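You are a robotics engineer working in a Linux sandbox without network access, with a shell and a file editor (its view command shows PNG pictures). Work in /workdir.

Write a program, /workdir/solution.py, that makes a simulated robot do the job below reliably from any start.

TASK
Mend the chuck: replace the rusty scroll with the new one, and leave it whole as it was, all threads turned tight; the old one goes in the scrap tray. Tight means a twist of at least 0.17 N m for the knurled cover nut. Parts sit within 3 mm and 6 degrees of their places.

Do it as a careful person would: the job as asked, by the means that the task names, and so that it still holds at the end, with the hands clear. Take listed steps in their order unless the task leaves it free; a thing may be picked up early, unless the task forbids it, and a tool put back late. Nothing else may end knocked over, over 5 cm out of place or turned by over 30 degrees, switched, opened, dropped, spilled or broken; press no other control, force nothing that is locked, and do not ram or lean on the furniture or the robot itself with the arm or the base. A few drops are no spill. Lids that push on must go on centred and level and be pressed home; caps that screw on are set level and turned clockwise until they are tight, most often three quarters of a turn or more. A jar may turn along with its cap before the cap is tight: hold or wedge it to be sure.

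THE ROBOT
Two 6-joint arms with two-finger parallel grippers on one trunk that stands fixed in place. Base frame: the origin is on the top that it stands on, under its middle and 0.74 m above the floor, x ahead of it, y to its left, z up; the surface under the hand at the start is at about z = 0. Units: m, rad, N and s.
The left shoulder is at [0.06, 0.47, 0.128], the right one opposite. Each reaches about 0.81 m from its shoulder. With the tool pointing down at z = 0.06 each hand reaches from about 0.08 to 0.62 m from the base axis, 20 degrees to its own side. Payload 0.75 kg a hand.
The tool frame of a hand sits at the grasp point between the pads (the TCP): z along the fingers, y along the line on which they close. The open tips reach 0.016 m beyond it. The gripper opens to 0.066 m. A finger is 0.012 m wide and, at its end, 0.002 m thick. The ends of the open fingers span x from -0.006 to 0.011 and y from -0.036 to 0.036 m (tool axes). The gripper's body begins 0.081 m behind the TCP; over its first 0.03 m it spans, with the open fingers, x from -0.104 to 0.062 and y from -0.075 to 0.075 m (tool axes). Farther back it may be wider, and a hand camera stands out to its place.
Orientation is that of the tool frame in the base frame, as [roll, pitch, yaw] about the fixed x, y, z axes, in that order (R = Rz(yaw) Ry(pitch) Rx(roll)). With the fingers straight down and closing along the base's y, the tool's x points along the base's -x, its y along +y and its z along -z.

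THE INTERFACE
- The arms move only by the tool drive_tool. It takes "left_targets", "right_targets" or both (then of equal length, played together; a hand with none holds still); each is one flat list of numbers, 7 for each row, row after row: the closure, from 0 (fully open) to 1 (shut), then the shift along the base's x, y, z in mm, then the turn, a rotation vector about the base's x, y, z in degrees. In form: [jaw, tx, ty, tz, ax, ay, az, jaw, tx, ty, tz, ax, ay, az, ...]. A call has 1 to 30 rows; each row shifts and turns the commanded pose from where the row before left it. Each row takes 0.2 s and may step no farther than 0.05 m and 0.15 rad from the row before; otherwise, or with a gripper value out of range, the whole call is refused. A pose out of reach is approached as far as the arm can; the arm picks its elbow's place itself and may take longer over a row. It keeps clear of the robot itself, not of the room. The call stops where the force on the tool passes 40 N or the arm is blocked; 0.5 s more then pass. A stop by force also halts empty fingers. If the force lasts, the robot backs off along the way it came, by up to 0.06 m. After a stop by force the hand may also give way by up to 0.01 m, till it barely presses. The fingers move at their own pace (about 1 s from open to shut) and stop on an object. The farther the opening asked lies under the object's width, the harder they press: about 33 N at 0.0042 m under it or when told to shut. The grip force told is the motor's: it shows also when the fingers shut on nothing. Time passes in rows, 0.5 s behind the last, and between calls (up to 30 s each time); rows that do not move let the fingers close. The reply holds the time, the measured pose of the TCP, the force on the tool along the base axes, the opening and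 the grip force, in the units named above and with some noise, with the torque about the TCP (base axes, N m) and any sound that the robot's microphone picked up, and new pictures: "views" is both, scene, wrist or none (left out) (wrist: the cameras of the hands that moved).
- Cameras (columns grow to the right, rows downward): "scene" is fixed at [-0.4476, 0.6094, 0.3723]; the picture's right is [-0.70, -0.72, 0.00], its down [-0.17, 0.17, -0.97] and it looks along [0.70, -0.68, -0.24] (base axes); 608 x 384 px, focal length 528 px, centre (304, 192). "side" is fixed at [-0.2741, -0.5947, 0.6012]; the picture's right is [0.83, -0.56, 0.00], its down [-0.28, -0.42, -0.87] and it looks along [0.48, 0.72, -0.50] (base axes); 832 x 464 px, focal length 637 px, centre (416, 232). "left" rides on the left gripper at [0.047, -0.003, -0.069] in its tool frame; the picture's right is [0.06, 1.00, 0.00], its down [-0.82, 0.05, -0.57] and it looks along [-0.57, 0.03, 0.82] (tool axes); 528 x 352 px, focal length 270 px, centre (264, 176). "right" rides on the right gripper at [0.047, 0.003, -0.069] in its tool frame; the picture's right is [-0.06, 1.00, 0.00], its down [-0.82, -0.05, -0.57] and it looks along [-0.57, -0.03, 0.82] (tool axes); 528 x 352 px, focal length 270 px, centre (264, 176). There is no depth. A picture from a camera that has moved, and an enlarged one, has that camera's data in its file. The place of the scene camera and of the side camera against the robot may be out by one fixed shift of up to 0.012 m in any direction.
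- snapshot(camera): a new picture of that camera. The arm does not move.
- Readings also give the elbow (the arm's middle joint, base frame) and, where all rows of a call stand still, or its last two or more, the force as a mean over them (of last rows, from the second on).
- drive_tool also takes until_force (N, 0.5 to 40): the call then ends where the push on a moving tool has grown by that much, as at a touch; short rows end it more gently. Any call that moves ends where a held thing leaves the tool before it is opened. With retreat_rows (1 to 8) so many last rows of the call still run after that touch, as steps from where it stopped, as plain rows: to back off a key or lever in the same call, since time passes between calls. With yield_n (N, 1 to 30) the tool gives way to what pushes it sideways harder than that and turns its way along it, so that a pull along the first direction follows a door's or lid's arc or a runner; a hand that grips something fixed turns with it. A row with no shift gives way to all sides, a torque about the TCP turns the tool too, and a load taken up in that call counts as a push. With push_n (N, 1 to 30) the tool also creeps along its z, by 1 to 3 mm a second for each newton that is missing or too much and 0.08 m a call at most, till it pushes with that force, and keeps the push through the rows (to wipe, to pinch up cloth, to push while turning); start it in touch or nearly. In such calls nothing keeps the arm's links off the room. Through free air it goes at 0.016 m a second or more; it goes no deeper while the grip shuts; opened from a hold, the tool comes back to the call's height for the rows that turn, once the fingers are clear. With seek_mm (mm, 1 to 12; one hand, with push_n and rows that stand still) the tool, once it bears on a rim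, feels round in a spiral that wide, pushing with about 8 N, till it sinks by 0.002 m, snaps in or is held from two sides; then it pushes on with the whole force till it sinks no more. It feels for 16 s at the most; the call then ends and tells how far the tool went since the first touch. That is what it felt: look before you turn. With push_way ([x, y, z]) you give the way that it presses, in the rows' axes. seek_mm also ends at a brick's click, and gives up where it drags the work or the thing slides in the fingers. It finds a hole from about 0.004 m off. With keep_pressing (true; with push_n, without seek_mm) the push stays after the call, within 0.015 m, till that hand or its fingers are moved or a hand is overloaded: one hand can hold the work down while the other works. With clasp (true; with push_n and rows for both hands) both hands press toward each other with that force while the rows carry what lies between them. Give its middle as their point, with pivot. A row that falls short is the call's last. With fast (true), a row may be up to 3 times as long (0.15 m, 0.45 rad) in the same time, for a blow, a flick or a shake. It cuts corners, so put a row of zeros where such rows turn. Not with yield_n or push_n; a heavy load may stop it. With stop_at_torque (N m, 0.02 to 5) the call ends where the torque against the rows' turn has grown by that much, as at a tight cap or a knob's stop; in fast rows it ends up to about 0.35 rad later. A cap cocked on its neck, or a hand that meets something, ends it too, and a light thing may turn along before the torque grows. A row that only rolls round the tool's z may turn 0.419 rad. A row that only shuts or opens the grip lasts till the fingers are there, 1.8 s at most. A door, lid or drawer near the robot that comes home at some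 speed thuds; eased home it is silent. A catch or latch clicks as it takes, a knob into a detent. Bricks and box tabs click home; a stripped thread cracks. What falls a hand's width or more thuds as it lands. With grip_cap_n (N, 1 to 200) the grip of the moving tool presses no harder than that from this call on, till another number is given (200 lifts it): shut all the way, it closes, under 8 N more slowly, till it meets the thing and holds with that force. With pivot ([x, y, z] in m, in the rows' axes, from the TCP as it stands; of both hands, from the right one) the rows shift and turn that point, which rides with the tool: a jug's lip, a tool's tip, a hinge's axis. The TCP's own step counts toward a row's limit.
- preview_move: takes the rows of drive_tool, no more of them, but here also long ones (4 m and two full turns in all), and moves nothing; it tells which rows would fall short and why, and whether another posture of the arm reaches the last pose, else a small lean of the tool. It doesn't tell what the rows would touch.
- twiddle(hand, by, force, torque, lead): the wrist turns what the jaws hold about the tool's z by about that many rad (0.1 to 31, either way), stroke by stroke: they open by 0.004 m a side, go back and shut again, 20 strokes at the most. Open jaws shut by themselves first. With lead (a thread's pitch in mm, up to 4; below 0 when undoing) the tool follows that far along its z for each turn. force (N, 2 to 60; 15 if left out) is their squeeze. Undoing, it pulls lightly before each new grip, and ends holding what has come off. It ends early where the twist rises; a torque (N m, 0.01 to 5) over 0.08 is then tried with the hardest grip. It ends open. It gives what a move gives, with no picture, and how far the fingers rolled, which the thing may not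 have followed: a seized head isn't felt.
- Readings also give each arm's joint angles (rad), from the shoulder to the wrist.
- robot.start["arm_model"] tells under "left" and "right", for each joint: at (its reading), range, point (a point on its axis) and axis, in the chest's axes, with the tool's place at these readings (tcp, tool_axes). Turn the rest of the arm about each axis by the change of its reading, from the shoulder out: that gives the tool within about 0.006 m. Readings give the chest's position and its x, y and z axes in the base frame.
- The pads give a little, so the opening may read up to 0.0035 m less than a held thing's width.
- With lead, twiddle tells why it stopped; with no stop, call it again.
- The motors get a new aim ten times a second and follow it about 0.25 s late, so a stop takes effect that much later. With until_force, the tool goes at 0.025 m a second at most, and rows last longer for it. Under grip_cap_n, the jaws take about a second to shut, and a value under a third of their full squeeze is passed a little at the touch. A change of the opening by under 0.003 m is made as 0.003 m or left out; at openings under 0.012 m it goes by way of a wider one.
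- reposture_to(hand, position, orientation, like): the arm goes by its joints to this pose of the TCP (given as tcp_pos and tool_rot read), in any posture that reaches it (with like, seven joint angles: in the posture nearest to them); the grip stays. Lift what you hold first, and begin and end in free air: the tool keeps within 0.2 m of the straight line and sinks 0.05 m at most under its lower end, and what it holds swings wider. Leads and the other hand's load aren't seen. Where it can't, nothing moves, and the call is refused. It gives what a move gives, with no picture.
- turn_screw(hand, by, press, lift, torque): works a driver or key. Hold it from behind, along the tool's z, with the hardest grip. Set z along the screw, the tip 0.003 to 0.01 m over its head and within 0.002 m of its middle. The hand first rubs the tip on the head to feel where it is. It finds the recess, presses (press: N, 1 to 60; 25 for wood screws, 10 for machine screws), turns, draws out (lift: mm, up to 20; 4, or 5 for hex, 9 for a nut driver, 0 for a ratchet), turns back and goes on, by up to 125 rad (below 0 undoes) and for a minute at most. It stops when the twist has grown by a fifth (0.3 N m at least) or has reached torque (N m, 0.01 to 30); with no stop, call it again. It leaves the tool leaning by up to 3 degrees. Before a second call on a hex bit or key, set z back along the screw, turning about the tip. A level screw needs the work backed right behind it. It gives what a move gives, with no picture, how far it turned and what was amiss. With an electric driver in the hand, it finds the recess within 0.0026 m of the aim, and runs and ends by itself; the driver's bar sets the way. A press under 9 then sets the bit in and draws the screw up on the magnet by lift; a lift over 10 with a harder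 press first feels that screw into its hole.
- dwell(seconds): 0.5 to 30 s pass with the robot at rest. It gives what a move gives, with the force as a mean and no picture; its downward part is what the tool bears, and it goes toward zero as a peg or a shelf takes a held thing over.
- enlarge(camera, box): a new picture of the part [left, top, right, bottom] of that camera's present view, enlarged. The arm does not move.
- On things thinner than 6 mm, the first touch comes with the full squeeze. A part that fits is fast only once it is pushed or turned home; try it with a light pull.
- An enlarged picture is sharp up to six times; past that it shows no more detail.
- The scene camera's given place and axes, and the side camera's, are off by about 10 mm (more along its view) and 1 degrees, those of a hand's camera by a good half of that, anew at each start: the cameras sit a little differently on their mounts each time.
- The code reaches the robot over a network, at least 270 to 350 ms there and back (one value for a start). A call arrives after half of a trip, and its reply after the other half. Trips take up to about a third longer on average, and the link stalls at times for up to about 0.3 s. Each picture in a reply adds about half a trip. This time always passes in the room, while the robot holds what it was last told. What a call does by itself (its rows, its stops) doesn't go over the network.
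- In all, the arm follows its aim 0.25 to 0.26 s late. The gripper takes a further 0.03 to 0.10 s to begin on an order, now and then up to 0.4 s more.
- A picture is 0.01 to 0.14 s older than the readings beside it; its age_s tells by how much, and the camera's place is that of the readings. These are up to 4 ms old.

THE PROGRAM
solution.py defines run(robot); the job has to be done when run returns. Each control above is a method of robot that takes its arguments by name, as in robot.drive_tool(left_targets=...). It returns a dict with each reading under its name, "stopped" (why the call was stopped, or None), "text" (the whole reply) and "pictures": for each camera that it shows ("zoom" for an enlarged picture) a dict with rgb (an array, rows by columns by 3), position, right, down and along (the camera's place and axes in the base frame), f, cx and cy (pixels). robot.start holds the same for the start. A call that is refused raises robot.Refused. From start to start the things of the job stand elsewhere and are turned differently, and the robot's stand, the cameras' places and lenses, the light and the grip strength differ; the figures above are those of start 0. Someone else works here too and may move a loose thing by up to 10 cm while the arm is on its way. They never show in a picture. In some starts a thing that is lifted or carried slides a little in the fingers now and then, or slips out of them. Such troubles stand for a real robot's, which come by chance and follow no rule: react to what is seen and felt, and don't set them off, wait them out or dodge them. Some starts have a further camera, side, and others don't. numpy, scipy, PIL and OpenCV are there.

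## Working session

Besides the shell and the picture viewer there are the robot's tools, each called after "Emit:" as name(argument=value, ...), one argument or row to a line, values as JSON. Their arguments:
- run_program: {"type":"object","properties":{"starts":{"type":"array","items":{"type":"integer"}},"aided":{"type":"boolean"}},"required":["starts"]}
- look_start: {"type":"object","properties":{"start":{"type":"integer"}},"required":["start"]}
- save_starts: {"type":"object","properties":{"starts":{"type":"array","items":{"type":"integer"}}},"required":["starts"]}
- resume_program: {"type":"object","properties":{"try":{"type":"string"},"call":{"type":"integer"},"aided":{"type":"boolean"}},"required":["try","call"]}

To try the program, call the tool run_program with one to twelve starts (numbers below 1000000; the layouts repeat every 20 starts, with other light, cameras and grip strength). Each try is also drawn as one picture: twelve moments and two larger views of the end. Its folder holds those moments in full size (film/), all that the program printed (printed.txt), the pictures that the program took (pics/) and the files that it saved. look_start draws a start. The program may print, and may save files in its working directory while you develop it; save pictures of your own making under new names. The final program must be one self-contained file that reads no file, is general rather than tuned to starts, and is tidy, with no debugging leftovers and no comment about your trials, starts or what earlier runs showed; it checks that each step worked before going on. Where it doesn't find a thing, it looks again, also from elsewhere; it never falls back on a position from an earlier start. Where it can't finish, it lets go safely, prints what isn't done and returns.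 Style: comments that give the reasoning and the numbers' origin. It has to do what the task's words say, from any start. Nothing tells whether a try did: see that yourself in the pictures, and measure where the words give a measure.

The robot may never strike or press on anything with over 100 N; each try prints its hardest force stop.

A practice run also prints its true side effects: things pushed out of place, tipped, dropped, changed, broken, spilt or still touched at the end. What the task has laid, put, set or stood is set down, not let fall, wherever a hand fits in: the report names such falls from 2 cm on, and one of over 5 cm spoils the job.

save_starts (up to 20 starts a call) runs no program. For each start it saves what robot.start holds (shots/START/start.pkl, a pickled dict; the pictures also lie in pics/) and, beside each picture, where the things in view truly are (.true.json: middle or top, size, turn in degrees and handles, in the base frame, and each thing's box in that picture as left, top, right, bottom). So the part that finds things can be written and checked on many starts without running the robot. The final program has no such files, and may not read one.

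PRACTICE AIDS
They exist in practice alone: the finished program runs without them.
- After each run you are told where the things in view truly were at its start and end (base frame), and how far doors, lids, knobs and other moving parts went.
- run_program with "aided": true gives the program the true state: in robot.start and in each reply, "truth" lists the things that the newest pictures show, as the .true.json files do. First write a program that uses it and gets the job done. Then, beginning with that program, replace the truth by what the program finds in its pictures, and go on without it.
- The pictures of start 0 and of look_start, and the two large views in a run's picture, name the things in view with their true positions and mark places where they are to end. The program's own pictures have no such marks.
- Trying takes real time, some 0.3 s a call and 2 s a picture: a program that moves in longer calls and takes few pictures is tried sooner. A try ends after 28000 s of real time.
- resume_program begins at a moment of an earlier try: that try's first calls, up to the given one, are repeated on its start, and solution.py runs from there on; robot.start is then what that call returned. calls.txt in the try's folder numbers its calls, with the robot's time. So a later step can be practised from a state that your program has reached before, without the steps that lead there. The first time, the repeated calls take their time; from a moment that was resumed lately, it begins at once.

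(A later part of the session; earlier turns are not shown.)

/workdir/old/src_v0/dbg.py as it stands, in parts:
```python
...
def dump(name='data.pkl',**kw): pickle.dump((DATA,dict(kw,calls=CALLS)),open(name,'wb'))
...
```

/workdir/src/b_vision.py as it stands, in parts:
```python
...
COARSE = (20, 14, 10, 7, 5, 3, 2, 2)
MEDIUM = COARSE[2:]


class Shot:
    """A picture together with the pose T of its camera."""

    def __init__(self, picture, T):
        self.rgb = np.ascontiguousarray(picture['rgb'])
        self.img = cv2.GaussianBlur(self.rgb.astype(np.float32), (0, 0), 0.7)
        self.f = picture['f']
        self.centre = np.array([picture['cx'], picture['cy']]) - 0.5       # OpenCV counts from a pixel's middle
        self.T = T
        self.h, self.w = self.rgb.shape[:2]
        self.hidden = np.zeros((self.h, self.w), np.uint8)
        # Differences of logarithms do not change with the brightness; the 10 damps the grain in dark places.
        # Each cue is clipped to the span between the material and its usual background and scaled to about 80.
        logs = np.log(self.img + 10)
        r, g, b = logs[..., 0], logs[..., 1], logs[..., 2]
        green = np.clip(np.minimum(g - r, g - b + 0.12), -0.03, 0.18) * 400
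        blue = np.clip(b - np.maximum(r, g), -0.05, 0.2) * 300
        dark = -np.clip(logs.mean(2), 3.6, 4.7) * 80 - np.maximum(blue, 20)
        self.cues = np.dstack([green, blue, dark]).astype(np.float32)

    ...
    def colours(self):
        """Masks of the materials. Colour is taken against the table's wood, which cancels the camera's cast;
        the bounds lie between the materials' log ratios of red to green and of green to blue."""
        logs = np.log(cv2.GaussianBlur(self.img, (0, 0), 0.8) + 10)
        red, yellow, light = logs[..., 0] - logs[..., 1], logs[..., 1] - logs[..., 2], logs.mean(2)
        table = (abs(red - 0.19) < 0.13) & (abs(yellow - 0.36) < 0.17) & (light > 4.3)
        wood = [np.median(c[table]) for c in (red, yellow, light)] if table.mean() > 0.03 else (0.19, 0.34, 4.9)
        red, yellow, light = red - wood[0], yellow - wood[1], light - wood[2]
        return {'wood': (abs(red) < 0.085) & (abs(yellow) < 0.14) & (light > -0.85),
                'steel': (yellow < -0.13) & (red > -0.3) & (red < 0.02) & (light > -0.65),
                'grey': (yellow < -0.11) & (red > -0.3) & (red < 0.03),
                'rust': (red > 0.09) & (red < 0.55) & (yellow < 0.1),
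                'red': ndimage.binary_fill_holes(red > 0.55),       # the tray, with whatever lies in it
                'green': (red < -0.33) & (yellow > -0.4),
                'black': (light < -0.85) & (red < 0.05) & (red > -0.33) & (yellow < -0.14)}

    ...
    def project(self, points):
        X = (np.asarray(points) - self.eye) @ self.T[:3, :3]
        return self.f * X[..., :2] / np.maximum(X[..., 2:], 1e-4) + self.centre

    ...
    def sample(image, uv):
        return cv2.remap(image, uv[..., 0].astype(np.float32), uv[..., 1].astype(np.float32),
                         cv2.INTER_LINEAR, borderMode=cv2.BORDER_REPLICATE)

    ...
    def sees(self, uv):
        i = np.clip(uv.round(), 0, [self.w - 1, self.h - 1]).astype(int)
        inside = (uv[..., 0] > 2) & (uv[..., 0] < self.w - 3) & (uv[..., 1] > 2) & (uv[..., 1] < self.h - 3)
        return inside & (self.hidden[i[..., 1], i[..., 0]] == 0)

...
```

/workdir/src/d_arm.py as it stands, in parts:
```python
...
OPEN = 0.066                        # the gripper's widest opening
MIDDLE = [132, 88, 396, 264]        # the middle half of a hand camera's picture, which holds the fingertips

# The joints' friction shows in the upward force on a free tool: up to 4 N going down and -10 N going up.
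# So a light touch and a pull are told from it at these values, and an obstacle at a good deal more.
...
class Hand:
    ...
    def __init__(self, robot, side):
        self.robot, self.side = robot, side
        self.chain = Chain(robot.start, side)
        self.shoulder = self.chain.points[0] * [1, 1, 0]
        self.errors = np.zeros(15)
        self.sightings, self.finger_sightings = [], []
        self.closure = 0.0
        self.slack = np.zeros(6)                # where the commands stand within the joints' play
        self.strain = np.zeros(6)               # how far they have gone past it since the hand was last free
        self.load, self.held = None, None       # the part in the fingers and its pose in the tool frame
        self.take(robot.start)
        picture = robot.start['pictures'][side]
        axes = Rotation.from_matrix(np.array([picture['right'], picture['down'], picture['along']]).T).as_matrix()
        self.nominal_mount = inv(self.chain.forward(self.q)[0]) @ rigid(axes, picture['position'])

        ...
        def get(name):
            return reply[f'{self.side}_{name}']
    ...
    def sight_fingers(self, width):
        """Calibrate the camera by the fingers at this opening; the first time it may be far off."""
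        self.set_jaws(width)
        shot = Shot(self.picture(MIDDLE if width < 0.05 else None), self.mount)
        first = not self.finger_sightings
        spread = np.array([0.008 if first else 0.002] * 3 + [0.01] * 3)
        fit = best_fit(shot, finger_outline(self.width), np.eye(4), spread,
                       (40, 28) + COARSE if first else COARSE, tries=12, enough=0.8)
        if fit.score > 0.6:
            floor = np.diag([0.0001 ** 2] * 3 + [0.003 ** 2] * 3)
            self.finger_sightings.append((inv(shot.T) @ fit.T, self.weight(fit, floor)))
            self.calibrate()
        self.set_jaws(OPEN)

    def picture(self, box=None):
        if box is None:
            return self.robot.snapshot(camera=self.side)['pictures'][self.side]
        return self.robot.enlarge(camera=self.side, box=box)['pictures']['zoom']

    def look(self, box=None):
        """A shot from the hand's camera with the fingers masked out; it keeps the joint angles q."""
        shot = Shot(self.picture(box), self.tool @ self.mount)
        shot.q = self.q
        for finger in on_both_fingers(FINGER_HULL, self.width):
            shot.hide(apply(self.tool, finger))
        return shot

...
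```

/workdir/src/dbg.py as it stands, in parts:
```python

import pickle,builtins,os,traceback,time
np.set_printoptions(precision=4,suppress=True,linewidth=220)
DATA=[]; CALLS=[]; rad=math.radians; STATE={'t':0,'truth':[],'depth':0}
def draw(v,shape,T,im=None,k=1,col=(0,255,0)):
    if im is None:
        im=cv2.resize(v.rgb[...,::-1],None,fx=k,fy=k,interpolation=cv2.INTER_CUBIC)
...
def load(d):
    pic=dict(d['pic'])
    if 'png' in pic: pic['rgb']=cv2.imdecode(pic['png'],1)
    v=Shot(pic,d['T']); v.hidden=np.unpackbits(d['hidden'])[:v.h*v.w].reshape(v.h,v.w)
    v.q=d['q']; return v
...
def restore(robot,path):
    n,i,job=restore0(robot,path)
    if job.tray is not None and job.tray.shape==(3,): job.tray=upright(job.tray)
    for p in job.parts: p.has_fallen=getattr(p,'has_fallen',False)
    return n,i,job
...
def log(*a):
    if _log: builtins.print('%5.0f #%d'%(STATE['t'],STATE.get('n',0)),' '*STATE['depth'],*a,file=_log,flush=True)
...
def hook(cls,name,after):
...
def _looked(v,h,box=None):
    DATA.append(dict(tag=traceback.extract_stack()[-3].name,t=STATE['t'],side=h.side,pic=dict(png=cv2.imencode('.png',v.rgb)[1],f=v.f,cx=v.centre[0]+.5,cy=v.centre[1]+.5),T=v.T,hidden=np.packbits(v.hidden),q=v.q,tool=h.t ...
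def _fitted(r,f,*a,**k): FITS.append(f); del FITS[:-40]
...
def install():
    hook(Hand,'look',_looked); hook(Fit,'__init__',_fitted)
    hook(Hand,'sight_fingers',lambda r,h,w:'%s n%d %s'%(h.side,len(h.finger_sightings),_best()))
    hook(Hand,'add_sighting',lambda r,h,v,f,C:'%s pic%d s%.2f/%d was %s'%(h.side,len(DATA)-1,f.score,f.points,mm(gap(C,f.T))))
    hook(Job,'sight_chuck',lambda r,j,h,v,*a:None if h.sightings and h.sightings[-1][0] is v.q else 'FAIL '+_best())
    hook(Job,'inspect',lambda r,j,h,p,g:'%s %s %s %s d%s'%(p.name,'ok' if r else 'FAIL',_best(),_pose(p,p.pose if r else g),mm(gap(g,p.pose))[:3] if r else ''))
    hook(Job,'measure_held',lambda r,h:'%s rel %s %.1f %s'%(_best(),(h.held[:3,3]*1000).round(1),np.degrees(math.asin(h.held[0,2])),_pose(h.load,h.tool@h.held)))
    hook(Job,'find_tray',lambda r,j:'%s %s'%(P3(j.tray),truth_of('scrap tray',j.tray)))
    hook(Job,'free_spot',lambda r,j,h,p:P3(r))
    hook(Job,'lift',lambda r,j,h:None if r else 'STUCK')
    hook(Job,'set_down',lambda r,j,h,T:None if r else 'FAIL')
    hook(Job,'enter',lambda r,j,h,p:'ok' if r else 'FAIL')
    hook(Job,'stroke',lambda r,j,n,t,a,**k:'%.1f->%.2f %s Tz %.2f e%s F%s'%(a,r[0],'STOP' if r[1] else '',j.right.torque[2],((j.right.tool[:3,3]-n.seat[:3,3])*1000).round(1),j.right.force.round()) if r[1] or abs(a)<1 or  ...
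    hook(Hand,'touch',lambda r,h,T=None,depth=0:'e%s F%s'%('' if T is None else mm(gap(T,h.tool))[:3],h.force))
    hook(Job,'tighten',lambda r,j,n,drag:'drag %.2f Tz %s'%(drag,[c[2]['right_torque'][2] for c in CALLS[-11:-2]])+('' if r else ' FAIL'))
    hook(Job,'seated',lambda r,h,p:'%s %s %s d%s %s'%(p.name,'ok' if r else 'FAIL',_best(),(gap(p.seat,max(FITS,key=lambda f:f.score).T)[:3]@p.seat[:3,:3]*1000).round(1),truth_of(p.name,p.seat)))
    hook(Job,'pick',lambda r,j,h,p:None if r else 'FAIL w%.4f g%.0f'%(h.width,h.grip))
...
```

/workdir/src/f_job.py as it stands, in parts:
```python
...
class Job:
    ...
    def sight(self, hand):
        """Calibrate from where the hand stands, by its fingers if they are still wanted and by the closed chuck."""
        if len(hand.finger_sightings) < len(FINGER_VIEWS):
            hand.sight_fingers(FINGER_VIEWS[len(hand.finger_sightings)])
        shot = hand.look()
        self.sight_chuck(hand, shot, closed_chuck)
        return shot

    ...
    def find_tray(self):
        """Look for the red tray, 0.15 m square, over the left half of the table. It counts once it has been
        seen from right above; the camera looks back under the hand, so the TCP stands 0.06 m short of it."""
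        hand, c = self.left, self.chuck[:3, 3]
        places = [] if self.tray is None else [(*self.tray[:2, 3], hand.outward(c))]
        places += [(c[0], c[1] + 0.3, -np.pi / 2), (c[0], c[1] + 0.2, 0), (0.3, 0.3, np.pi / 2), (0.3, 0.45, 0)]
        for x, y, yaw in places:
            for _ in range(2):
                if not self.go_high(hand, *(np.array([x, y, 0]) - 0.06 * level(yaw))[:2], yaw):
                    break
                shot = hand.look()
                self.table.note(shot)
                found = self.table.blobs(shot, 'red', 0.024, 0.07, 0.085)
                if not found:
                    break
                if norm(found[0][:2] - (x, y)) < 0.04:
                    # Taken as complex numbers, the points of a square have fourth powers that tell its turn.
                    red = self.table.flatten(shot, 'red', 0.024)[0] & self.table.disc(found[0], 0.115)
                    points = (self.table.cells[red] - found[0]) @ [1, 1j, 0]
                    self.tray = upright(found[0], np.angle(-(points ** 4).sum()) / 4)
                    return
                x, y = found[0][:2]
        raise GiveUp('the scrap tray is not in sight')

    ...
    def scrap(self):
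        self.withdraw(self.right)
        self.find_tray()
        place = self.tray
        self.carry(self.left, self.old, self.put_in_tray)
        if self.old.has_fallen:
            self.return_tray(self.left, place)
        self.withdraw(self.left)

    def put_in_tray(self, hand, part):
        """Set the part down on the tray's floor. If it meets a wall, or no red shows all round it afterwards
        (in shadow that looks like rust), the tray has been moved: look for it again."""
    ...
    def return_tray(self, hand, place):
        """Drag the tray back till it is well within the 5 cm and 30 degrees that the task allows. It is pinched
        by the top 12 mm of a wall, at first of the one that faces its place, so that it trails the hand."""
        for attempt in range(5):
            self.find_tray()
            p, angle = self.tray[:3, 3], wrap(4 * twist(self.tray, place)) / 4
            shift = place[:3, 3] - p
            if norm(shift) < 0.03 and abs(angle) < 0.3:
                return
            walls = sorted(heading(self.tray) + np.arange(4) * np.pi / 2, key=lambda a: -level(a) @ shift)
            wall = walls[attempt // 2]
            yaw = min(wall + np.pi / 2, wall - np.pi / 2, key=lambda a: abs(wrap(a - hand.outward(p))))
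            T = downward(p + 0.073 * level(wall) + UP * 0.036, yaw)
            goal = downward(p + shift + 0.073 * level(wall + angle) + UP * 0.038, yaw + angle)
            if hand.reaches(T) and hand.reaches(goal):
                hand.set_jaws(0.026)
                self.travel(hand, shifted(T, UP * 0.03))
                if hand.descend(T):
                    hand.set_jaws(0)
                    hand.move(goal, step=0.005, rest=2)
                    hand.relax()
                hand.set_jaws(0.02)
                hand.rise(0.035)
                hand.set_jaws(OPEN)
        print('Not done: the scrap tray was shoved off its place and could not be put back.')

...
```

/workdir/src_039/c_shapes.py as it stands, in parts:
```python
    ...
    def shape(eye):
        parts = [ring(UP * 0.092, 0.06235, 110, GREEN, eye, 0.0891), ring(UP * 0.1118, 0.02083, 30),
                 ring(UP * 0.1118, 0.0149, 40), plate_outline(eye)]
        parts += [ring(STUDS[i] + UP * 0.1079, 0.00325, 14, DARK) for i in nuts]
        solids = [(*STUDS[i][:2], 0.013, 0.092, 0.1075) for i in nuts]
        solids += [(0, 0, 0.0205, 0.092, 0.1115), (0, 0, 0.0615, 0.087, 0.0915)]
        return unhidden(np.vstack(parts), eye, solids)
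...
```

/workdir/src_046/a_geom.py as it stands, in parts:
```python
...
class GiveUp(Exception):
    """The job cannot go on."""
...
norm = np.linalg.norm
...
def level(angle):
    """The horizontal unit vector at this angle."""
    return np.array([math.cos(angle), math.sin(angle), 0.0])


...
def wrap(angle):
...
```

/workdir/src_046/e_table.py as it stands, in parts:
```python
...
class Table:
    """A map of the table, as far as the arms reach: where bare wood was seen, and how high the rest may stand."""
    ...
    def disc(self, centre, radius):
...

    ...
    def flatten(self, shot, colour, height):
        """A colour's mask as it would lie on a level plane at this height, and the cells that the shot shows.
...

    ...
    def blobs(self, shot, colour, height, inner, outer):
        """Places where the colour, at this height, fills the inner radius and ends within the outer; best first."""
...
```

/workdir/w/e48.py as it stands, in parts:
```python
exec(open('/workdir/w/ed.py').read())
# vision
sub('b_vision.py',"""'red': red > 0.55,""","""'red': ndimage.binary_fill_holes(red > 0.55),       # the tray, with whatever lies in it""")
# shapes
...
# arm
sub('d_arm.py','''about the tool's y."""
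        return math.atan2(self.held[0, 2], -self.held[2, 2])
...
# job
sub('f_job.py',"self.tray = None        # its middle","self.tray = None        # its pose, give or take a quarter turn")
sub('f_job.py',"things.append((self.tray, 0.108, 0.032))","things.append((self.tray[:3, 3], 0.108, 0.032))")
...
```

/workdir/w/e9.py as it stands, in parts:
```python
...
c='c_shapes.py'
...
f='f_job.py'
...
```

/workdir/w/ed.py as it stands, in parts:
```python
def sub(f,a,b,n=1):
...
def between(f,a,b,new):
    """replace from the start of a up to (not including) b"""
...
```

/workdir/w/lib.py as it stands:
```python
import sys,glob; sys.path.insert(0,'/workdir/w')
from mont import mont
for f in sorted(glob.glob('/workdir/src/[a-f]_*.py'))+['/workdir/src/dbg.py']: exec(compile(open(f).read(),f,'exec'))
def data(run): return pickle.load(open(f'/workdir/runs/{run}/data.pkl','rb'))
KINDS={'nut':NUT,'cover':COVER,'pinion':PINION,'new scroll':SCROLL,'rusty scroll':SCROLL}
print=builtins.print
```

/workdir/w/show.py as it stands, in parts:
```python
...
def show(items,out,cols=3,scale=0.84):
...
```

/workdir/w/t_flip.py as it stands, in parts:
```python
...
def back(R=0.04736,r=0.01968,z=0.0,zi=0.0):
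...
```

```bash
cd /workdir && cat > w/t_sp.py <<'E'
import cv2,numpy as np,pickle
ims=[]
for s in (540,556,401,315,201,0):
    st=pickle.load(open(f'shots/{s}/start.pkl','rb'))
    ims.append([cv2.resize(st['pictures'][k]['rgb'][...,::-1],(352,235),interpolation=cv2.INTER_AREA) for k in('right','left')])
rows=[np.hstack(ims[i]+ims[i+1]) for i in (0,2,4)]
cv2.imwrite('w/show.png',np.vstack(rows))
E
python3 w/t_sp.py; ls shots | tr '\n' ' '
```

```text
0 1 10 10000 10001 10002 10003 10004 10005 10006 10007 10008 10009 10010 10011 10012 10013 10014 11 12 13 14 15 16 17 18 19 2 201 3 315 4 401 5 540 556 6 7 8 9 
```

View /workdir/w/show.png

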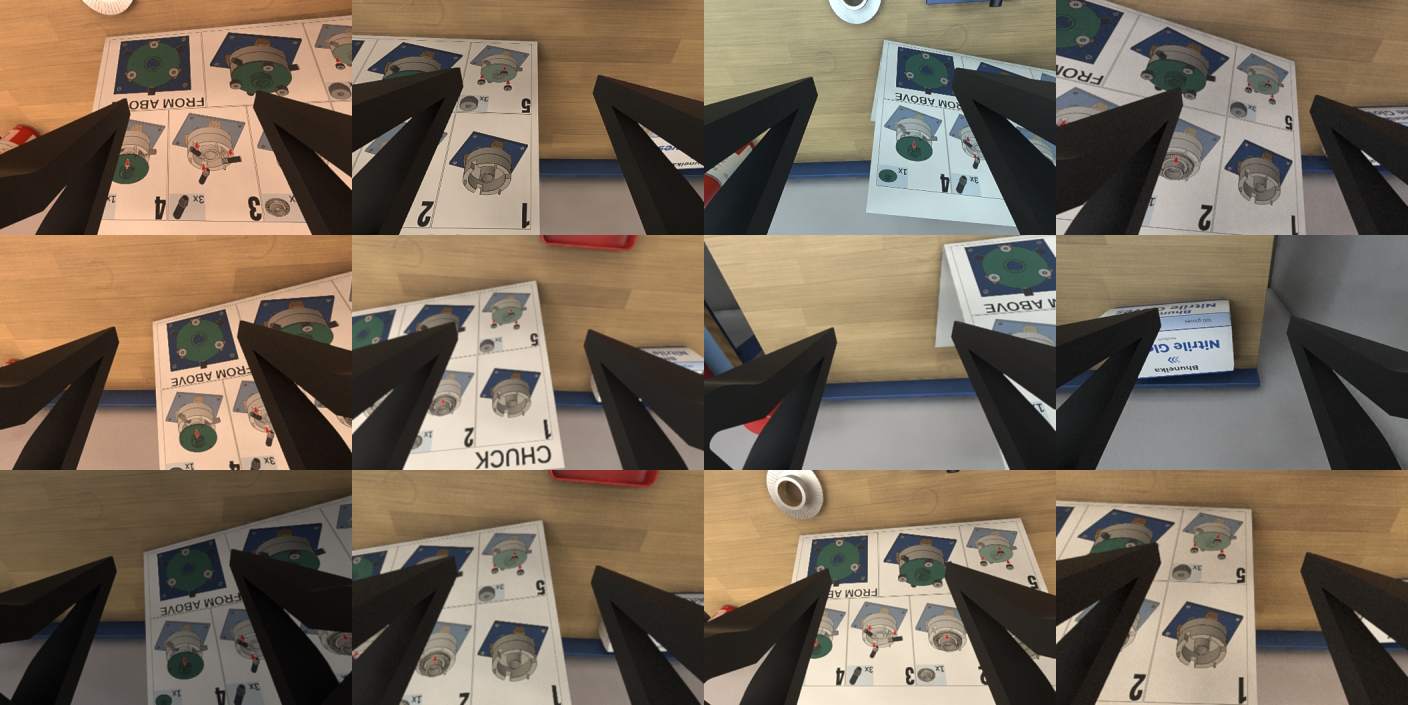

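```bash
cd /workdir && cat > w/t_bal.py <<'E'
exec(open('/workdir/w/lib.py').read())
seen=pickle.load(open('w/cast.pkl','rb'))
x,y=np.mgrid[0.04:0.28:0.01,-0.5:0.5:0.01]; pts=np.c_[x.ravel(),y.ravel(),0*x.ravel()]
out=[]
for s,(run,o) in seen.items():
    D,_=data(run)
    for side in('right','left'):
        if not len(o[side]): continue
        d=[d for d in D if d['side']==side and d['tag']=='sight'][0]; v=load(d)
        uv=v.project(pts); ok=v.sees(uv); c=v.sample(v.img,uv[ok][None])[0]; L=np.log(c+10)
        F=np.c_[L[:,0]-L[:,1],L[:,1]-L[:,2],L.mean(1)]
        ref=np.median(o[side],0)
        med=np.median(F,0)
        # mode: the sample with most others near it
        near=(abs(F[:,None,:2]-F[None,:,:2]).max(2)<0.04); k=near.sum(1).argmax(); mode=np.median(F[near[k]],0)
        share=(abs(F[:,:2]-ref[:2]).max(1)<0.06).mean()
        out.append(np.r_[s,side=='left',ok.sum(),share,med-ref,mode-ref,ref,np.median(c[near[k]],0)])
A=np.array(out); pickle.dump(A,open('w/bal.pkl','wb'))
for k in (0,1):
    B=A[A[:,1]==k]; print(k,len(B),'n',B[:,2].min(),B[:,2].max(),'share',B[:,3].min().round(2),np.median(B[:,3]).round(2))
    print(' median err mean',B[:,4:7].mean(0),'max',abs(B[:,4:7]).max(0)); print(' mode err mean',B[:,7:10].mean(0),'max',abs(B[:,7:10]).max(0)); print(' rgb',np.median(B[:,13:],0))
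E
time python3 w/t_bal.py
```

```text
0 67 n 1698.0 1767.0 share 0.44 0.49
 median err mean [ 0.0094 -0.0414 -0.1267] max [0.021  0.0966 0.2782]
 mode err mean [0.0143 0.0208 0.021 ] max [0.0225 0.0379 0.1905]
 rgb [147.965  120.4884  81.8432]
1 67 n 1436.0 1762.0 share 0.45 0.59
 median err mean [-0.0041 -0.0176 -0.0016] max [0.0196 0.1097 0.1069]
 mode err mean [0.0029 0.0084 0.1278] max [0.0116 0.0328 0.2226]
 rgb [166.4298 136.9008  96.8025]
real	0m56.440s
user	0m28.387s
sys	0m27.814s
```

```bash
cd /workdir && cat > /tmp/e.py <<'E'
exec(open('/workdir/w/ed.py').read())
sub('b_vision.py','''MEDIUM = COARSE[2:]

''','''MEDIUM = COARSE[2:]

WOOD = np.array([155.0, 127.0, 88.0])       # the table's colour in an average camera

''')
sub('b_vision.py','''    """A picture together with the pose T of its camera."""

    def __init__(self, picture, T):
        self.rgb = np.ascontiguousarray(picture['rgb'])
        self.img = cv2.GaussianBlur(self.rgb.astype(np.float32), (0, 0), 0.7)
''','''    """A picture, its colours evened out by three gains, together with the pose T of its camera."""

    def __init__(self, picture, gains, T):
        self.img = cv2.GaussianBlur(np.ascontiguousarray(picture['rgb'] * gains, np.float32), (0, 0), 0.7)
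''')
sub('b_vision.py','self.rgb.shape[:2]','self.img.shape[:2]')
between('b_vision.py','        """Masks of the materials.','        return {\'wood\'','''        """Masks of the materials. Colour is taken against the wood in the same picture, which cancels the light;
        the bounds lie between the materials' log ratios of red to green and of green to blue."""
        logs = np.log(np.vstack([WOOD, cv2.GaussianBlur(self.img, (0, 0), 0.8).reshape(-1, 3)]) + 10)
        PLACEHOLDER
''')
E
sed -n '/def colours/,/black/p' src/b_vision.py
```

```text
    def colours(self):
        """Masks of the materials. Colour is taken against the table's wood, which cancels the camera's cast;
        the bounds lie between the materials' log ratios of red to green and of green to blue."""
        logs = np.log(cv2.GaussianBlur(self.img, (0, 0), 0.8) + 10)
        red, yellow, light = logs[..., 0] - logs[..., 1], logs[..., 1] - logs[..., 2], logs.mean(2)
        table = (abs(red - 0.19) < 0.13) & (abs(yellow - 0.36) < 0.17) & (light > 4.3)
        wood = [np.median(c[table]) for c in (red, yellow, light)] if table.mean() > 0.03 else (0.19, 0.34, 4.9)
        red, yellow, light = red - wood[0], yellow - wood[1], light - wood[2]
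        return {'wood': (abs(red) < 0.085) & (abs(yellow) < 0.14) & (light > -0.85),
                'steel': (yellow < -0.13) & (red > -0.3) & (red < 0.02) & (light > -0.65),
                'grey': (yellow < -0.11) & (red > -0.3) & (red < 0.03),
                'rust': (red > 0.09) & (red < 0.55) & (yellow < 0.1),
                'red': ndimage.binary_fill_holes(red > 0.55),       # the tray, with whatever lies in it
                'green': (red < -0.33) & (yellow > -0.4),
                'black': (light < -0.85) & (red < 0.05) & (red > -0.33) & (yellow < -0.14)}
```

```bash
cd /workdir && cat > /tmp/e.py <<'E'
exec(open('/workdir/w/ed.py').read())
sub('b_vision.py','''    """A picture together with the pose T of its camera."""

    def __init__(self, picture, T):
        self.rgb = np.ascontiguousarray(picture['rgb'])
        self.img = cv2.GaussianBlur(self.rgb.astype(np.float32), (0, 0), 0.7)
''','''    """A picture, white-balanced by three gains, together with the pose T of its camera."""

    def __init__(self, picture, gains, T):
        self.img = cv2.GaussianBlur(np.ascontiguousarray(picture['rgb'] * gains, np.float32), (0, 0), 0.7)
''')
sub('b_vision.py','self.rgb.shape[:2]','self.img.shape[:2]')
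sub('b_vision.py',"Colour is taken against the table's wood, which cancels the camera's cast;","Colour is taken against the wood in the same picture, which cancels the light;")
sub('d_arm.py','''MIDDLE = [132, 88, 396, 264]        # the middle half of a hand camera's picture, which holds the fingertips
''','''MIDDLE = [132, 88, 396, 264]        # the middle half of a hand camera's picture, which holds the fingertips
WOOD = (155, 127, 88)               # the table's colour in an average camera
''')
sub('d_arm.py','''        self.errors = np.zeros(15)
''','''        self.errors, self.gains = np.zeros(15), np.ones(3)
''')
sub('d_arm.py','Shot(self.picture(MIDDLE if width < 0.05 else None), self.mount)','Shot(self.picture(MIDDLE if width < 0.05 else None), self.gains, self.mount)')
sub('d_arm.py','Shot(self.picture(box), self.tool @ self.mount)','Shot(self.picture(box), self.gains, self.tool @ self.mount)')
sub('d_arm.py','''    def picture(self, box=None):
''','''    def balance(self):
        """Set the camera's gains by the wood, whose hue is the commonest on the near half of the table."""
        shot = self.look()
        x, y = np.mgrid[0.04:0.28:0.01, -0.5:0.5:0.01]
        uv = shot.project(np.dstack([x, y, 0 * x]))
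        colours = shot.sample(shot.img, uv)[shot.sees(uv)]
        hues = np.diff(np.log(colours + 10))
        alike = abs(hues[:, None] - hues).max(2) < 0.04         # the wood's grain varies by about this much
        self.gains *= WOOD / np.median(colours[alike[alike.sum(1).argmax()]], axis=0)

    def picture(self, box=None):
''')
sub('f_job.py','''        """Calibrate from where the hand stands, by its fingers if they are still wanted and by the closed chuck."""
''','''        """Calibrate from where the hand stands, by its fingers if they are still wanted and by the closed chuck."""
        if not hand.sightings:
            hand.balance()
''')
sub('dbg.py',"v=Shot(pic,d['T']);","v=Shot(pic,d.get('gains',np.ones(3)),d['T']);")
sub('dbg.py',"import pickle,builtins,os,traceback,time\n","""import pickle,builtins,os,traceback,time
_shot0=Shot.__init__
def _shot(s,picture,gains,T): _shot0(s,picture,gains,T); s.rgb=np.ascontiguousarray(picture['rgb']); s.gains=np.array(gains)
Shot.__init__=_shot
""")
sub('dbg.py',"T=v.T,hidden=","gains=v.gains,T=v.T,hidden=")
sub('dbg.py',"    for p in job.parts: p.has_fallen","    for h in (job.right,job.left): h.gains=getattr(h,'gains',np.ones(3))\n    for p in job.parts: p.has_fallen")
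sub('dbg.py',"    hook(Job,'free_spot'","    hook(Hand,'balance',lambda r,h:'%s %s'%(h.side,h.gains.round(2)))\n    hook(Job,'free_spot'")
E
python3 /tmp/e.py; grep -n "rgb" src/[a-f]_*.py; for s in 546 552 555; do echo "--- $s"; grep -n -A40 INJECT runs/048_start$s/log.txt | grep -E "INJECT|find_tray|inspect|slipped|GIVEUP|RETURN|SHOVE|put_in" | cut -c1-170; grep -E "RETURN|SHOVE|GIVEUP|find_tray" runs/048_start$s/log.txt | tail -5| cut -c1-170; done
```

```text
src/b_vision.py:19:        self.img = cv2.GaussianBlur(np.ascontiguousarray(picture['rgb'] * gains, np.float32), (0, 0), 0.7)
--- 546
78:  925 #547    INJECT at r52
79-  931 #550  The rusty scroll slipped out of the fingers; looking for it.
80-  938 #554  find_tray [168.0 232.0 0.0 y3 t0.0] true [200 230  16] y-90 t0
81-  950 #558   inspect rusty scroll FAIL pic36 s0.23/167 [158.6 42.6 0.0 y5 t0.0] true [169 -17 111] y-83 t11 d
82-  971 #567   inspect rusty scroll ok pic39 s0.86/164 [150.6 -10.8 96.3 y-1 t11.2] true [169 -17 111] y-83 t11 d[ 0.5  0.8 -4.7]
87- 1014 #602  RETURN to [168.0 232.0 0.0 y3 t0.0]
88- 1018 #604  find_tray [168.0 232.0 0.0 y3 t0.0] true [200 230  16] y-90 t0
89- 1018 #604  SHOVE to [218.2 269.9 0.0 y-17 t0.0]
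90- 1020 #606  find_tray [172.0 232.0 0.0 y3 t0.0] true [200 230  16] y-90 t0
91- 1070 #630  GIVEUP in 9 put the rusty scroll in the scrap tray : the scrap tray is not in sight
 1014 #602  RETURN to [168.0 232.0 0.0 y3 t0.0]
 1018 #604  find_tray [168.0 232.0 0.0 y3 t0.0] true [200 230  16] y-90 t0
 1018 #604  SHOVE to [218.2 269.9 0.0 y-17 t0.0]
 1020 #606  find_tray [172.0 232.0 0.0 y3 t0.0] true [200 230  16] y-90 t0
 1070 #630  GIVEUP in 9 put the rusty scroll in the scrap tray : the scrap tray is not in sight
--- 552
78:  954 #544    INJECT at r66
79-  961 #547  The rusty scroll slipped out of the fingers; looking for it.
80-  968 #551  find_tray [124.0 180.0 0.0 y2 t0.0] true [150 180  16] y-90 t0
81-  979 #555   inspect rusty scroll FAIL pic36 s0.21/138 [114.3 8.7 0.0 y4 t0.0] true [139 -51 104] y-98 t0 d
82-  993 #561   inspect rusty scroll ok pic38 s0.92/181 [121.1 -48.8 88.2 y-0 t0.5] true [139 -51 104] y-98 t0 d[ 0.5  0.8 -3.8]
87- 1030 #591  RETURN to [124.0 180.0 0.0 y1 t0.0]
88- 1034 #593  find_tray [124.0 180.0 0.0 y2 t0.0] true [150 179  16] y-90 t0
89- 1034 #593  SHOVE to [185.2 244.5 0.0 y29 t0.0]
90- 1036 #595  find_tray [124.0 180.0 0.0 y2 t0.0] true [150 179  16] y-90 t0
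91- 1093 #623  GIVEUP in 9 put the rusty scroll in the scrap tray : the scrap tray is not in sight
 1030 #591  RETURN to [124.0 180.0 0.0 y1 t0.0]
 1034 #593  find_tray [124.0 180.0 0.0 y2 t0.0] true [150 179  16] y-90 t0
 1034 #593  SHOVE to [185.2 244.5 0.0 y29 t0.0]
 1036 #595  find_tray [124.0 180.0 0.0 y2 t0.0] true [150 179  16] y-90 t0
 1093 #623  GIVEUP in 9 put the rusty scroll in the scrap tray : the scrap tray is not in sight
--- 555
78:  907 #549    INJECT at r70
79-  913 #552  The rusty scroll slipped out of the fingers; looking for it.
80-  920 #556  find_tray [180.0 180.0 0.0 y2 t0.0] true [200 180  16] y-90 t0
81-  931 #560   inspect rusty scroll FAIL pic36 s0.30/177 [168.3 12.1 0.0 y5 t0.0] true [173 -54 112] y-91 t11 d
82-  944 #566   inspect rusty scroll ok pic38 s0.87/169 [163.3 -51.0 97.2 y-0 t11.7] true [173 -54 112] y-91 t11 d[-0.6  1.2 -4.1]
85-  961 #581  The rusty scroll slipped out of the fingers; looking for it.
86-  970 #587  find_tray [212.0 288.0 0.0 y-35 t0.0] true [204 301  16] y-115 t0
87-  983 #591   inspect rusty scroll FAIL pic42 s0.31/165 [170.1 11.8 0.0 y-1 t0.0]  d
88- 1023 #607   inspect rusty scroll ok pic47 s0.85/175 [152.3 164.7 0.8 y-0 t0.7] true [171 163  16] y-97 t0 d[ 0.8 -0.   0.5]
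91- 1045 #626  The rusty scroll slipped out of the fingers; looking for it.
92- 1067 #638  find_tray [184.0 304.0 0.0 y-23 t0.0] true [204 301  16] y-115 t0
93- 1081 #645   inspect rusty scroll ok pic55 s0.88/177 [154.1 162.5 1.1 y-0 t0.4] true [172 161  16] y-98 t0 d[-14.  -23.7   1.1]
98- 1118 #678  RETURN to [180.0 180.0 0.0 y2 t0.0]
99- 1123 #680  find_tray [184.0 300.0 0.0 y-23 t0.0] true [204 301  16] y-115 t0
100- 1163 #700  find_tray [180.0 184.0 0.0 y2 t0.0] true [198 182  16] y-91 t0
101- 1163 #700  SHOVE to [224.3 276.5 0.0 y30 t0.0]
102- 1165 #702  find_tray [180.0 180.0 0.0 y1 t0.0] true [198 182  16] y-91 t0
103- 1218 #726  GIVEUP in 9 put the rusty scroll in the scrap tray : the scrap tray is not in sight
 1123 #680  find_tray [184.0 300.0 0.0 y-23 t0.0] true [204 301  16] y-115 t0
 1163 #700  find_tray [180.0 184.0 0.0 y2 t0.0] true [198 182  16] y-91 t0
 1163 #700  SHOVE to [224.3 276.5 0.0 y30 t0.0]
 1165 #702  find_tray [180.0 180.0 0.0 y1 t0.0] true [198 182  16] y-91 t0
 1218 #726  GIVEUP in 9 put the rusty scroll in the scrap tray : the scrap tray is not in sight
```

```bash
cd /workdir && cat > w/t_tray3.py <<'E'
exec(open('/workdir/w/lib.py').read())
rows=[]
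for run in ('048_start546','048_start552','048_start555'):
    D,x=data(run); r=[]
    ds=[d for d in D if d['tag']=='find_tray'][-5:][:4]
    for d in ds:
        v=load(d); im=v.rgb[...,::-1].copy(); m=v.colours['red']; im[m]=(im[m]*0.6+np.array([0,100,0])).astype(np.uint8)
        r.append(cv2.resize(im,(352,235),interpolation=cv2.INTER_AREA))
    rows.append(np.hstack(r))
cv2.imwrite('/workdir/w/show.png',np.vstack(rows))
E
python3 w/t_tray3.py
```

```text
(no output)
```

View /workdir/w/show.png

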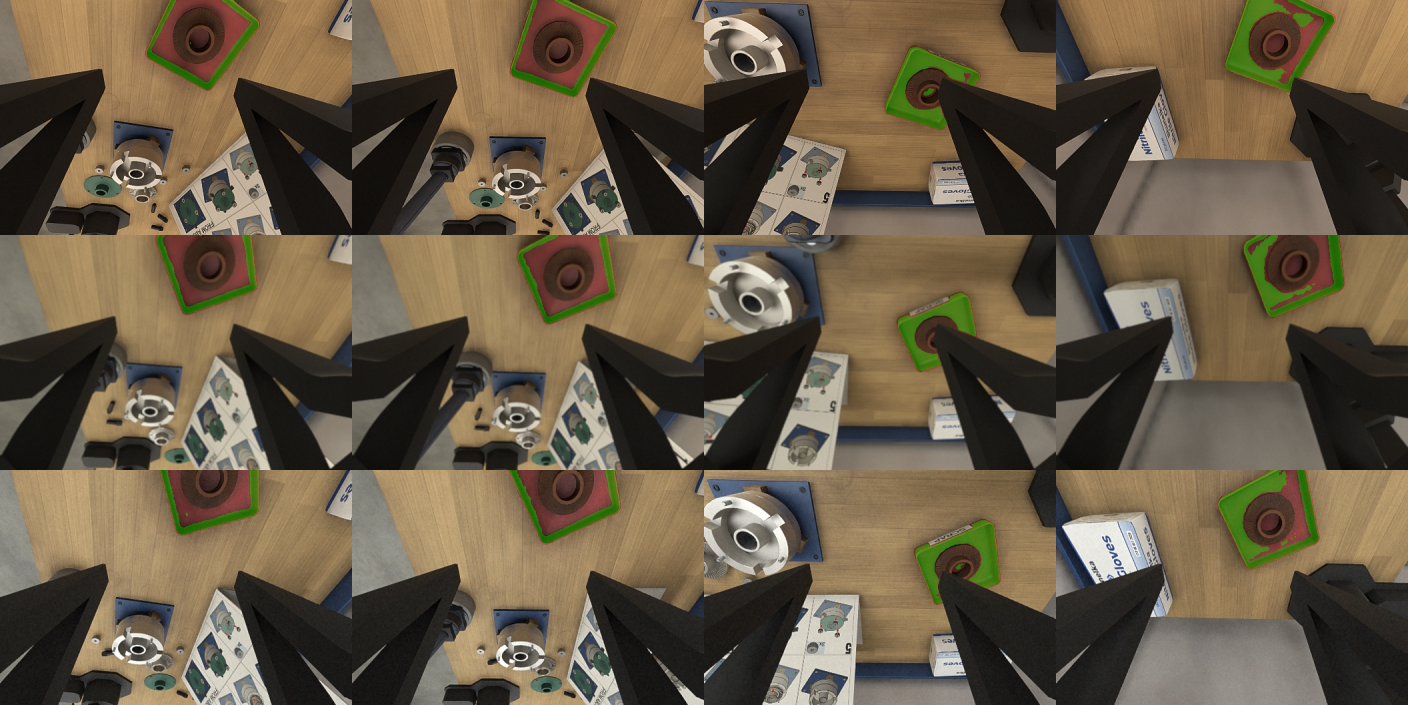

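```bash
cd /workdir && cat > /tmp/e.py <<'E'
exec(open('/workdir/w/ed.py').read())
sub('b_vision.py',"""                'red': ndimage.binary_fill_holes(red > 0.55),       # the tray, with whatever lies in it
""","""                'red': ndimage.binary_propagation(red > 0.55, mask=red > 0.15),     # the tray, its sheen and its load
""")
E
python3 /tmp/e.py; cat > w/t_tray4.py <<'E'
exec(open('/workdir/w/lib.py').read())
tb=Table(); out=[]; bad=[]
for r in sorted(glob.glob('/workdir/runs/04[68]_*')):
    run=os.path.basename(r)
    try: D,x=data(run); n,i,job=restore(None,run+'/cp_2.pkl')
    except Exception as e: continue
    for k,d in enumerate(D):
        if d['tag']!='find_tray': continue
        v=load(d); f=tb.blobs(v,'red',0.024,0.07,0.085)
        tr=[t for t in d['truth'] if 'scrap tray' in t['name'] and 'centre' in t]; ch=[t for t in D[5]['truth'] if 'cover' in t['name'] and 'centre' in t]
        if not tr: 
            if f: print(run,k,'false',f)
            continue
        off=np.array(ch[0]['centre'][:2])-job.chuck[:2,3]
        if not f: bad.append((run,k)); continue
        red=tb.flatten(v,'red',0.024)[0]&tb.disc(f[0],0.115); pts=(tb.cells[red]-f[0])@[1,1j,0]; yaw=np.angle(-(pts**4).sum())/4
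        e=np.r_[(f[0][:2]+off-tr[0]['centre'][:2])*1000,np.degrees(wrap(4*(yaw-rad(tr[0]['yaw'])))/4)]
        out.append(e)
        if norm(e[:2])>12 or abs(e[2])>8: print(run,k,e.round())
print(len(out),np.mean(out,0),np.std(out,0),'missed',bad)
E
python3 w/t_tray4.py; python3 w/t_tray3.py
```

```text
046_start502 34 [-12.  -4.   3.]
046_start502 36 [-12.  -4.  -2.]
046_start506 18 [-12.   3.   2.]
046_start506 36 [-12.  -1.   2.]
046_start506 37 [-12.   3.   2.]
046_start507 35 [-11.   6.   2.]
046_start508 18 [ 11. -11.  -2.]
046_start508 19 [19.  1. -2.]
046_start508 34 [11. -7. -0.]
046_start508 36 [ 11. -15.  -2.]
046_start508 37 [19.  1. -2.]
046_start509 19 [14. -9. -6.]
046_start509 20 [14. -1. -2.]
046_start509 37 [14. -5. -6.]
046_start509 38 [14. -1. -2.]
048_start540 24 [-13.   1.   3.]
048_start541 35 false [array([0.204, 0.3  , 0.   ])]
048_start541 36 false [array([0.208, 0.324, 0.   ])]
048_start541 37 false [array([0.208, 0.316, 0.   ])]
048_start541 50 [-10. -17.   7.]
048_start545 49 [  3. -21.   6.]
048_start545 50 [  3. -13.   1.]
048_start545 51 [ 11. -21.  -6.]
048_start545 54 [  3. -13.   0.]
048_start545 55 [ 15. -17.  -7.]
048_start545 57 [12.  1.  5.]
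048_start546 17 [-13.   3.   3.]
048_start546 32 [-13.  -1.   2.]
048_start546 35 [-13.  -1.   3.]
048_start546 43 [-13.  -1.   3.]
048_start546 45 [-11.  -7.   7.]
048_start546 46 [-15.   1.   4.]
048_start546 47 [-15. -15.   3.]
048_start546 48 [-11.  13.   4.]
048_start546 49 [ 13.   1. -19.]
048_start552 44 [ -6. -14.  -0.]
048_start552 46 [-30.  -6.  11.]
048_start552 47 [-18.  18.  -3.]
048_start552 48 [26.  6. 22.]
048_start555 40 [ -8. -35.  -3.]
048_start555 49 [ -8.  -7. -10.]
048_start555 50 [-12. -15.  -7.]
048_start555 52 [-24. -19.   1.]
048_start555 60 [ -6. -36.   3.]
048_start555 63 [ -2. -18.  14.]
048_start555 64 [ -2. -18.   5.]
048_start555 65 [-30.  -6.   1.]
048_start555 66 [-14.   6.  -0.]
048_start555 67 [10. -2. 14.]
171 [-1.3912 -2.6717  0.4893] [9.3593 6.683  3.7736] missed []
```

View /workdir/w/show.png

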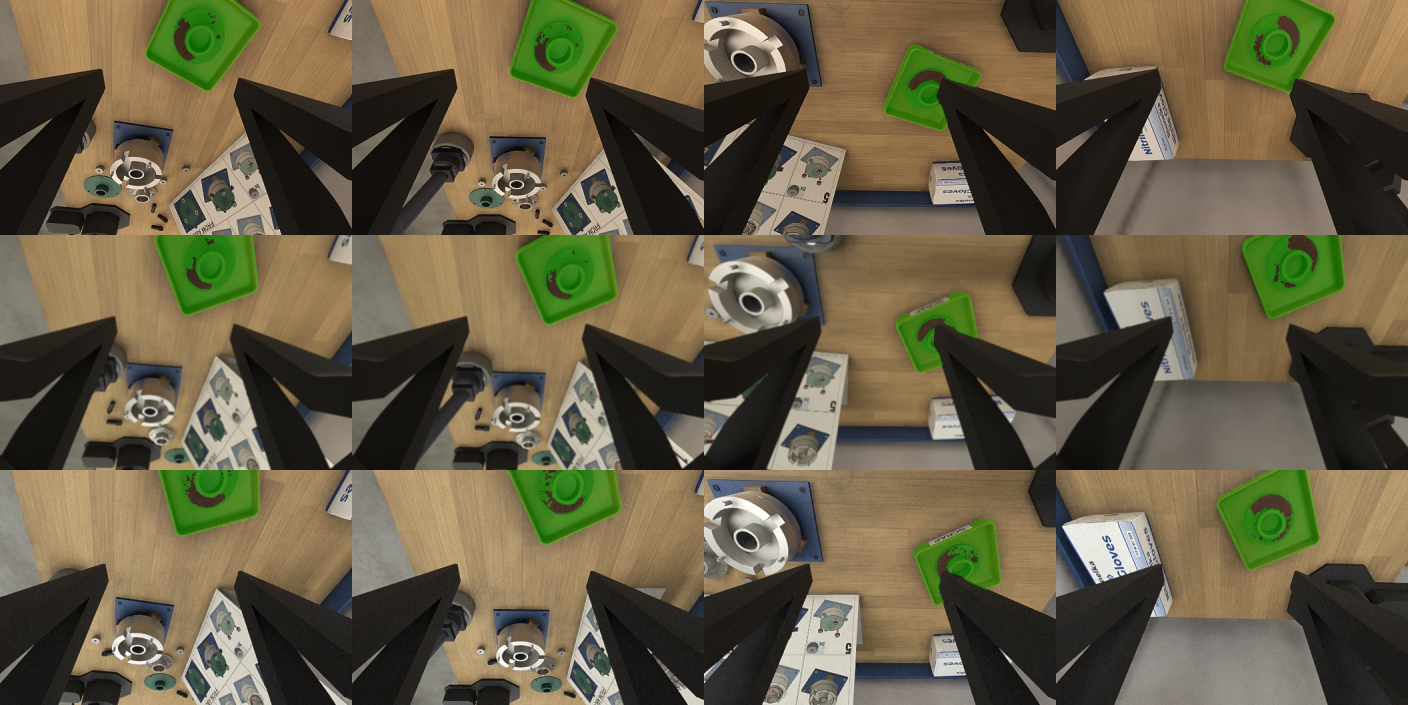

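```bash
cd /workdir && cat > /tmp/e.py <<'E'
exec(open('/workdir/w/ed.py').read())
sub('f_job.py',"so the TCP stands 0.06 m short of it","so the TCP stands 0.08 m short of it")
sub('f_job.py',"np.array([x, y, 0]) - 0.06 * level(yaw)","np.array([x, y, 0]) - 0.08 * level(yaw)")
sub('f_job.py',"""        if self.old.has_fallen:
            self.return_tray(self.left, place)
""","""        try:
            if self.old.has_fallen:
                self.return_tray(self.left, place)
        except GiveUp as reason:        # the chuck is still worth mending
            print(f'Not done: make sure that the scrap tray is at its place, as {reason}.')
""")
sub('f_job.py',"        print('Not done: the scrap tray was shoved off its place and could not be put back.')","        raise GiveUp('it could not be dragged back')")
E
python3 /tmp/e.py; for s in 544 547 557; do echo "--- $s"; grep -A12 INJECT runs/048_start$s/log.txt | cut -c1-170; done; cat w/show.py
```

```text
--- 544
 1033 #580    INJECT at r58
 1040 #583  The rusty scroll slipped out of the fingers; looking for it.
 1050 #589  find_tray [204.0 228.0 0.0 y0 t0.0] true [200 230  16] y-90 t0
 1062 #593   inspect rusty scroll FAIL pic45 s0.22/143 [185.0 44.6 0.0 y3 t0.0] true [170 -21 111] y-94 t11 d
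 1132 #622  GIVEUP in 9 put the rusty scroll in the scrap tray : the rusty scroll is not in sight
--- 547
  969 #579    INJECT at r59
  976 #582  The rusty scroll slipped out of the fingers; looking for it.
  983 #586  find_tray [176.0 288.0 0.0 y2 t0.0] true [200 280  16] y-90 t0
  994 #590   inspect rusty scroll FAIL pic36 s0.24/156 [162.3 99.4 0.0 y6 t0.0] true [169  30 111] y-92 t11 d
 1063 #619  GIVEUP in 9 put the rusty scroll in the scrap tray : the rusty scroll is not in sight
--- 557
  969 #562    INJECT at r70
  971 #563    STOP stopped in row 4 (left hand): the force on the tool passed its limit at 40 N (the readings are from after the 
  976 #566    STOP stopped in row 4 (left hand): the force on the tool passed its limit at 40 N (the readings are from after the 
  977 #567  GIVEUP in 9 put the rusty scroll in the scrap tray : the left arm is held up on its way
  979 #568  free_spot [32.0 144.0 0.0 y-103 t0.0]
  982 #569   STOP stopped in row 6 (left hand): the held thing left the tool; the commanded pose is now the measured one
exec(open('/workdir/w/lib.py').read())
def show(items,out,cols=3,scale=0.84):
    ims=[]
    for run,ids in items:
        D,x=data(run)
        for i in ids:
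            d=D[i]; im=cv2.imdecode(d['pic']['png'],1)[...,::-1].copy(); im=cv2.resize(im,(528,352))
            cv2.putText(im,'%s %d %s z%.0f'%(run[-3:],i,d['tag'],d['tool'][2,3]*1000),(5,18),0,0.55,(0,255,255),2); ims.append(cv2.resize(im,None,fx=scale,fy=scale,interpolation=cv2.INTER_AREA))
    while len(ims)%cols: ims.append(ims[0]*0)
    cv2.imwrite(out,np.vstack([np.hstack(ims[i:i+cols]) for i in range(0,len(ims),cols)]))
if __name__=='__main__':
    show([(a.split(':')[0],[int(i) for i in a.split(':')[1].split(',')]) for a in sys.argv[1:]],'/workdir/w/show.png')
```

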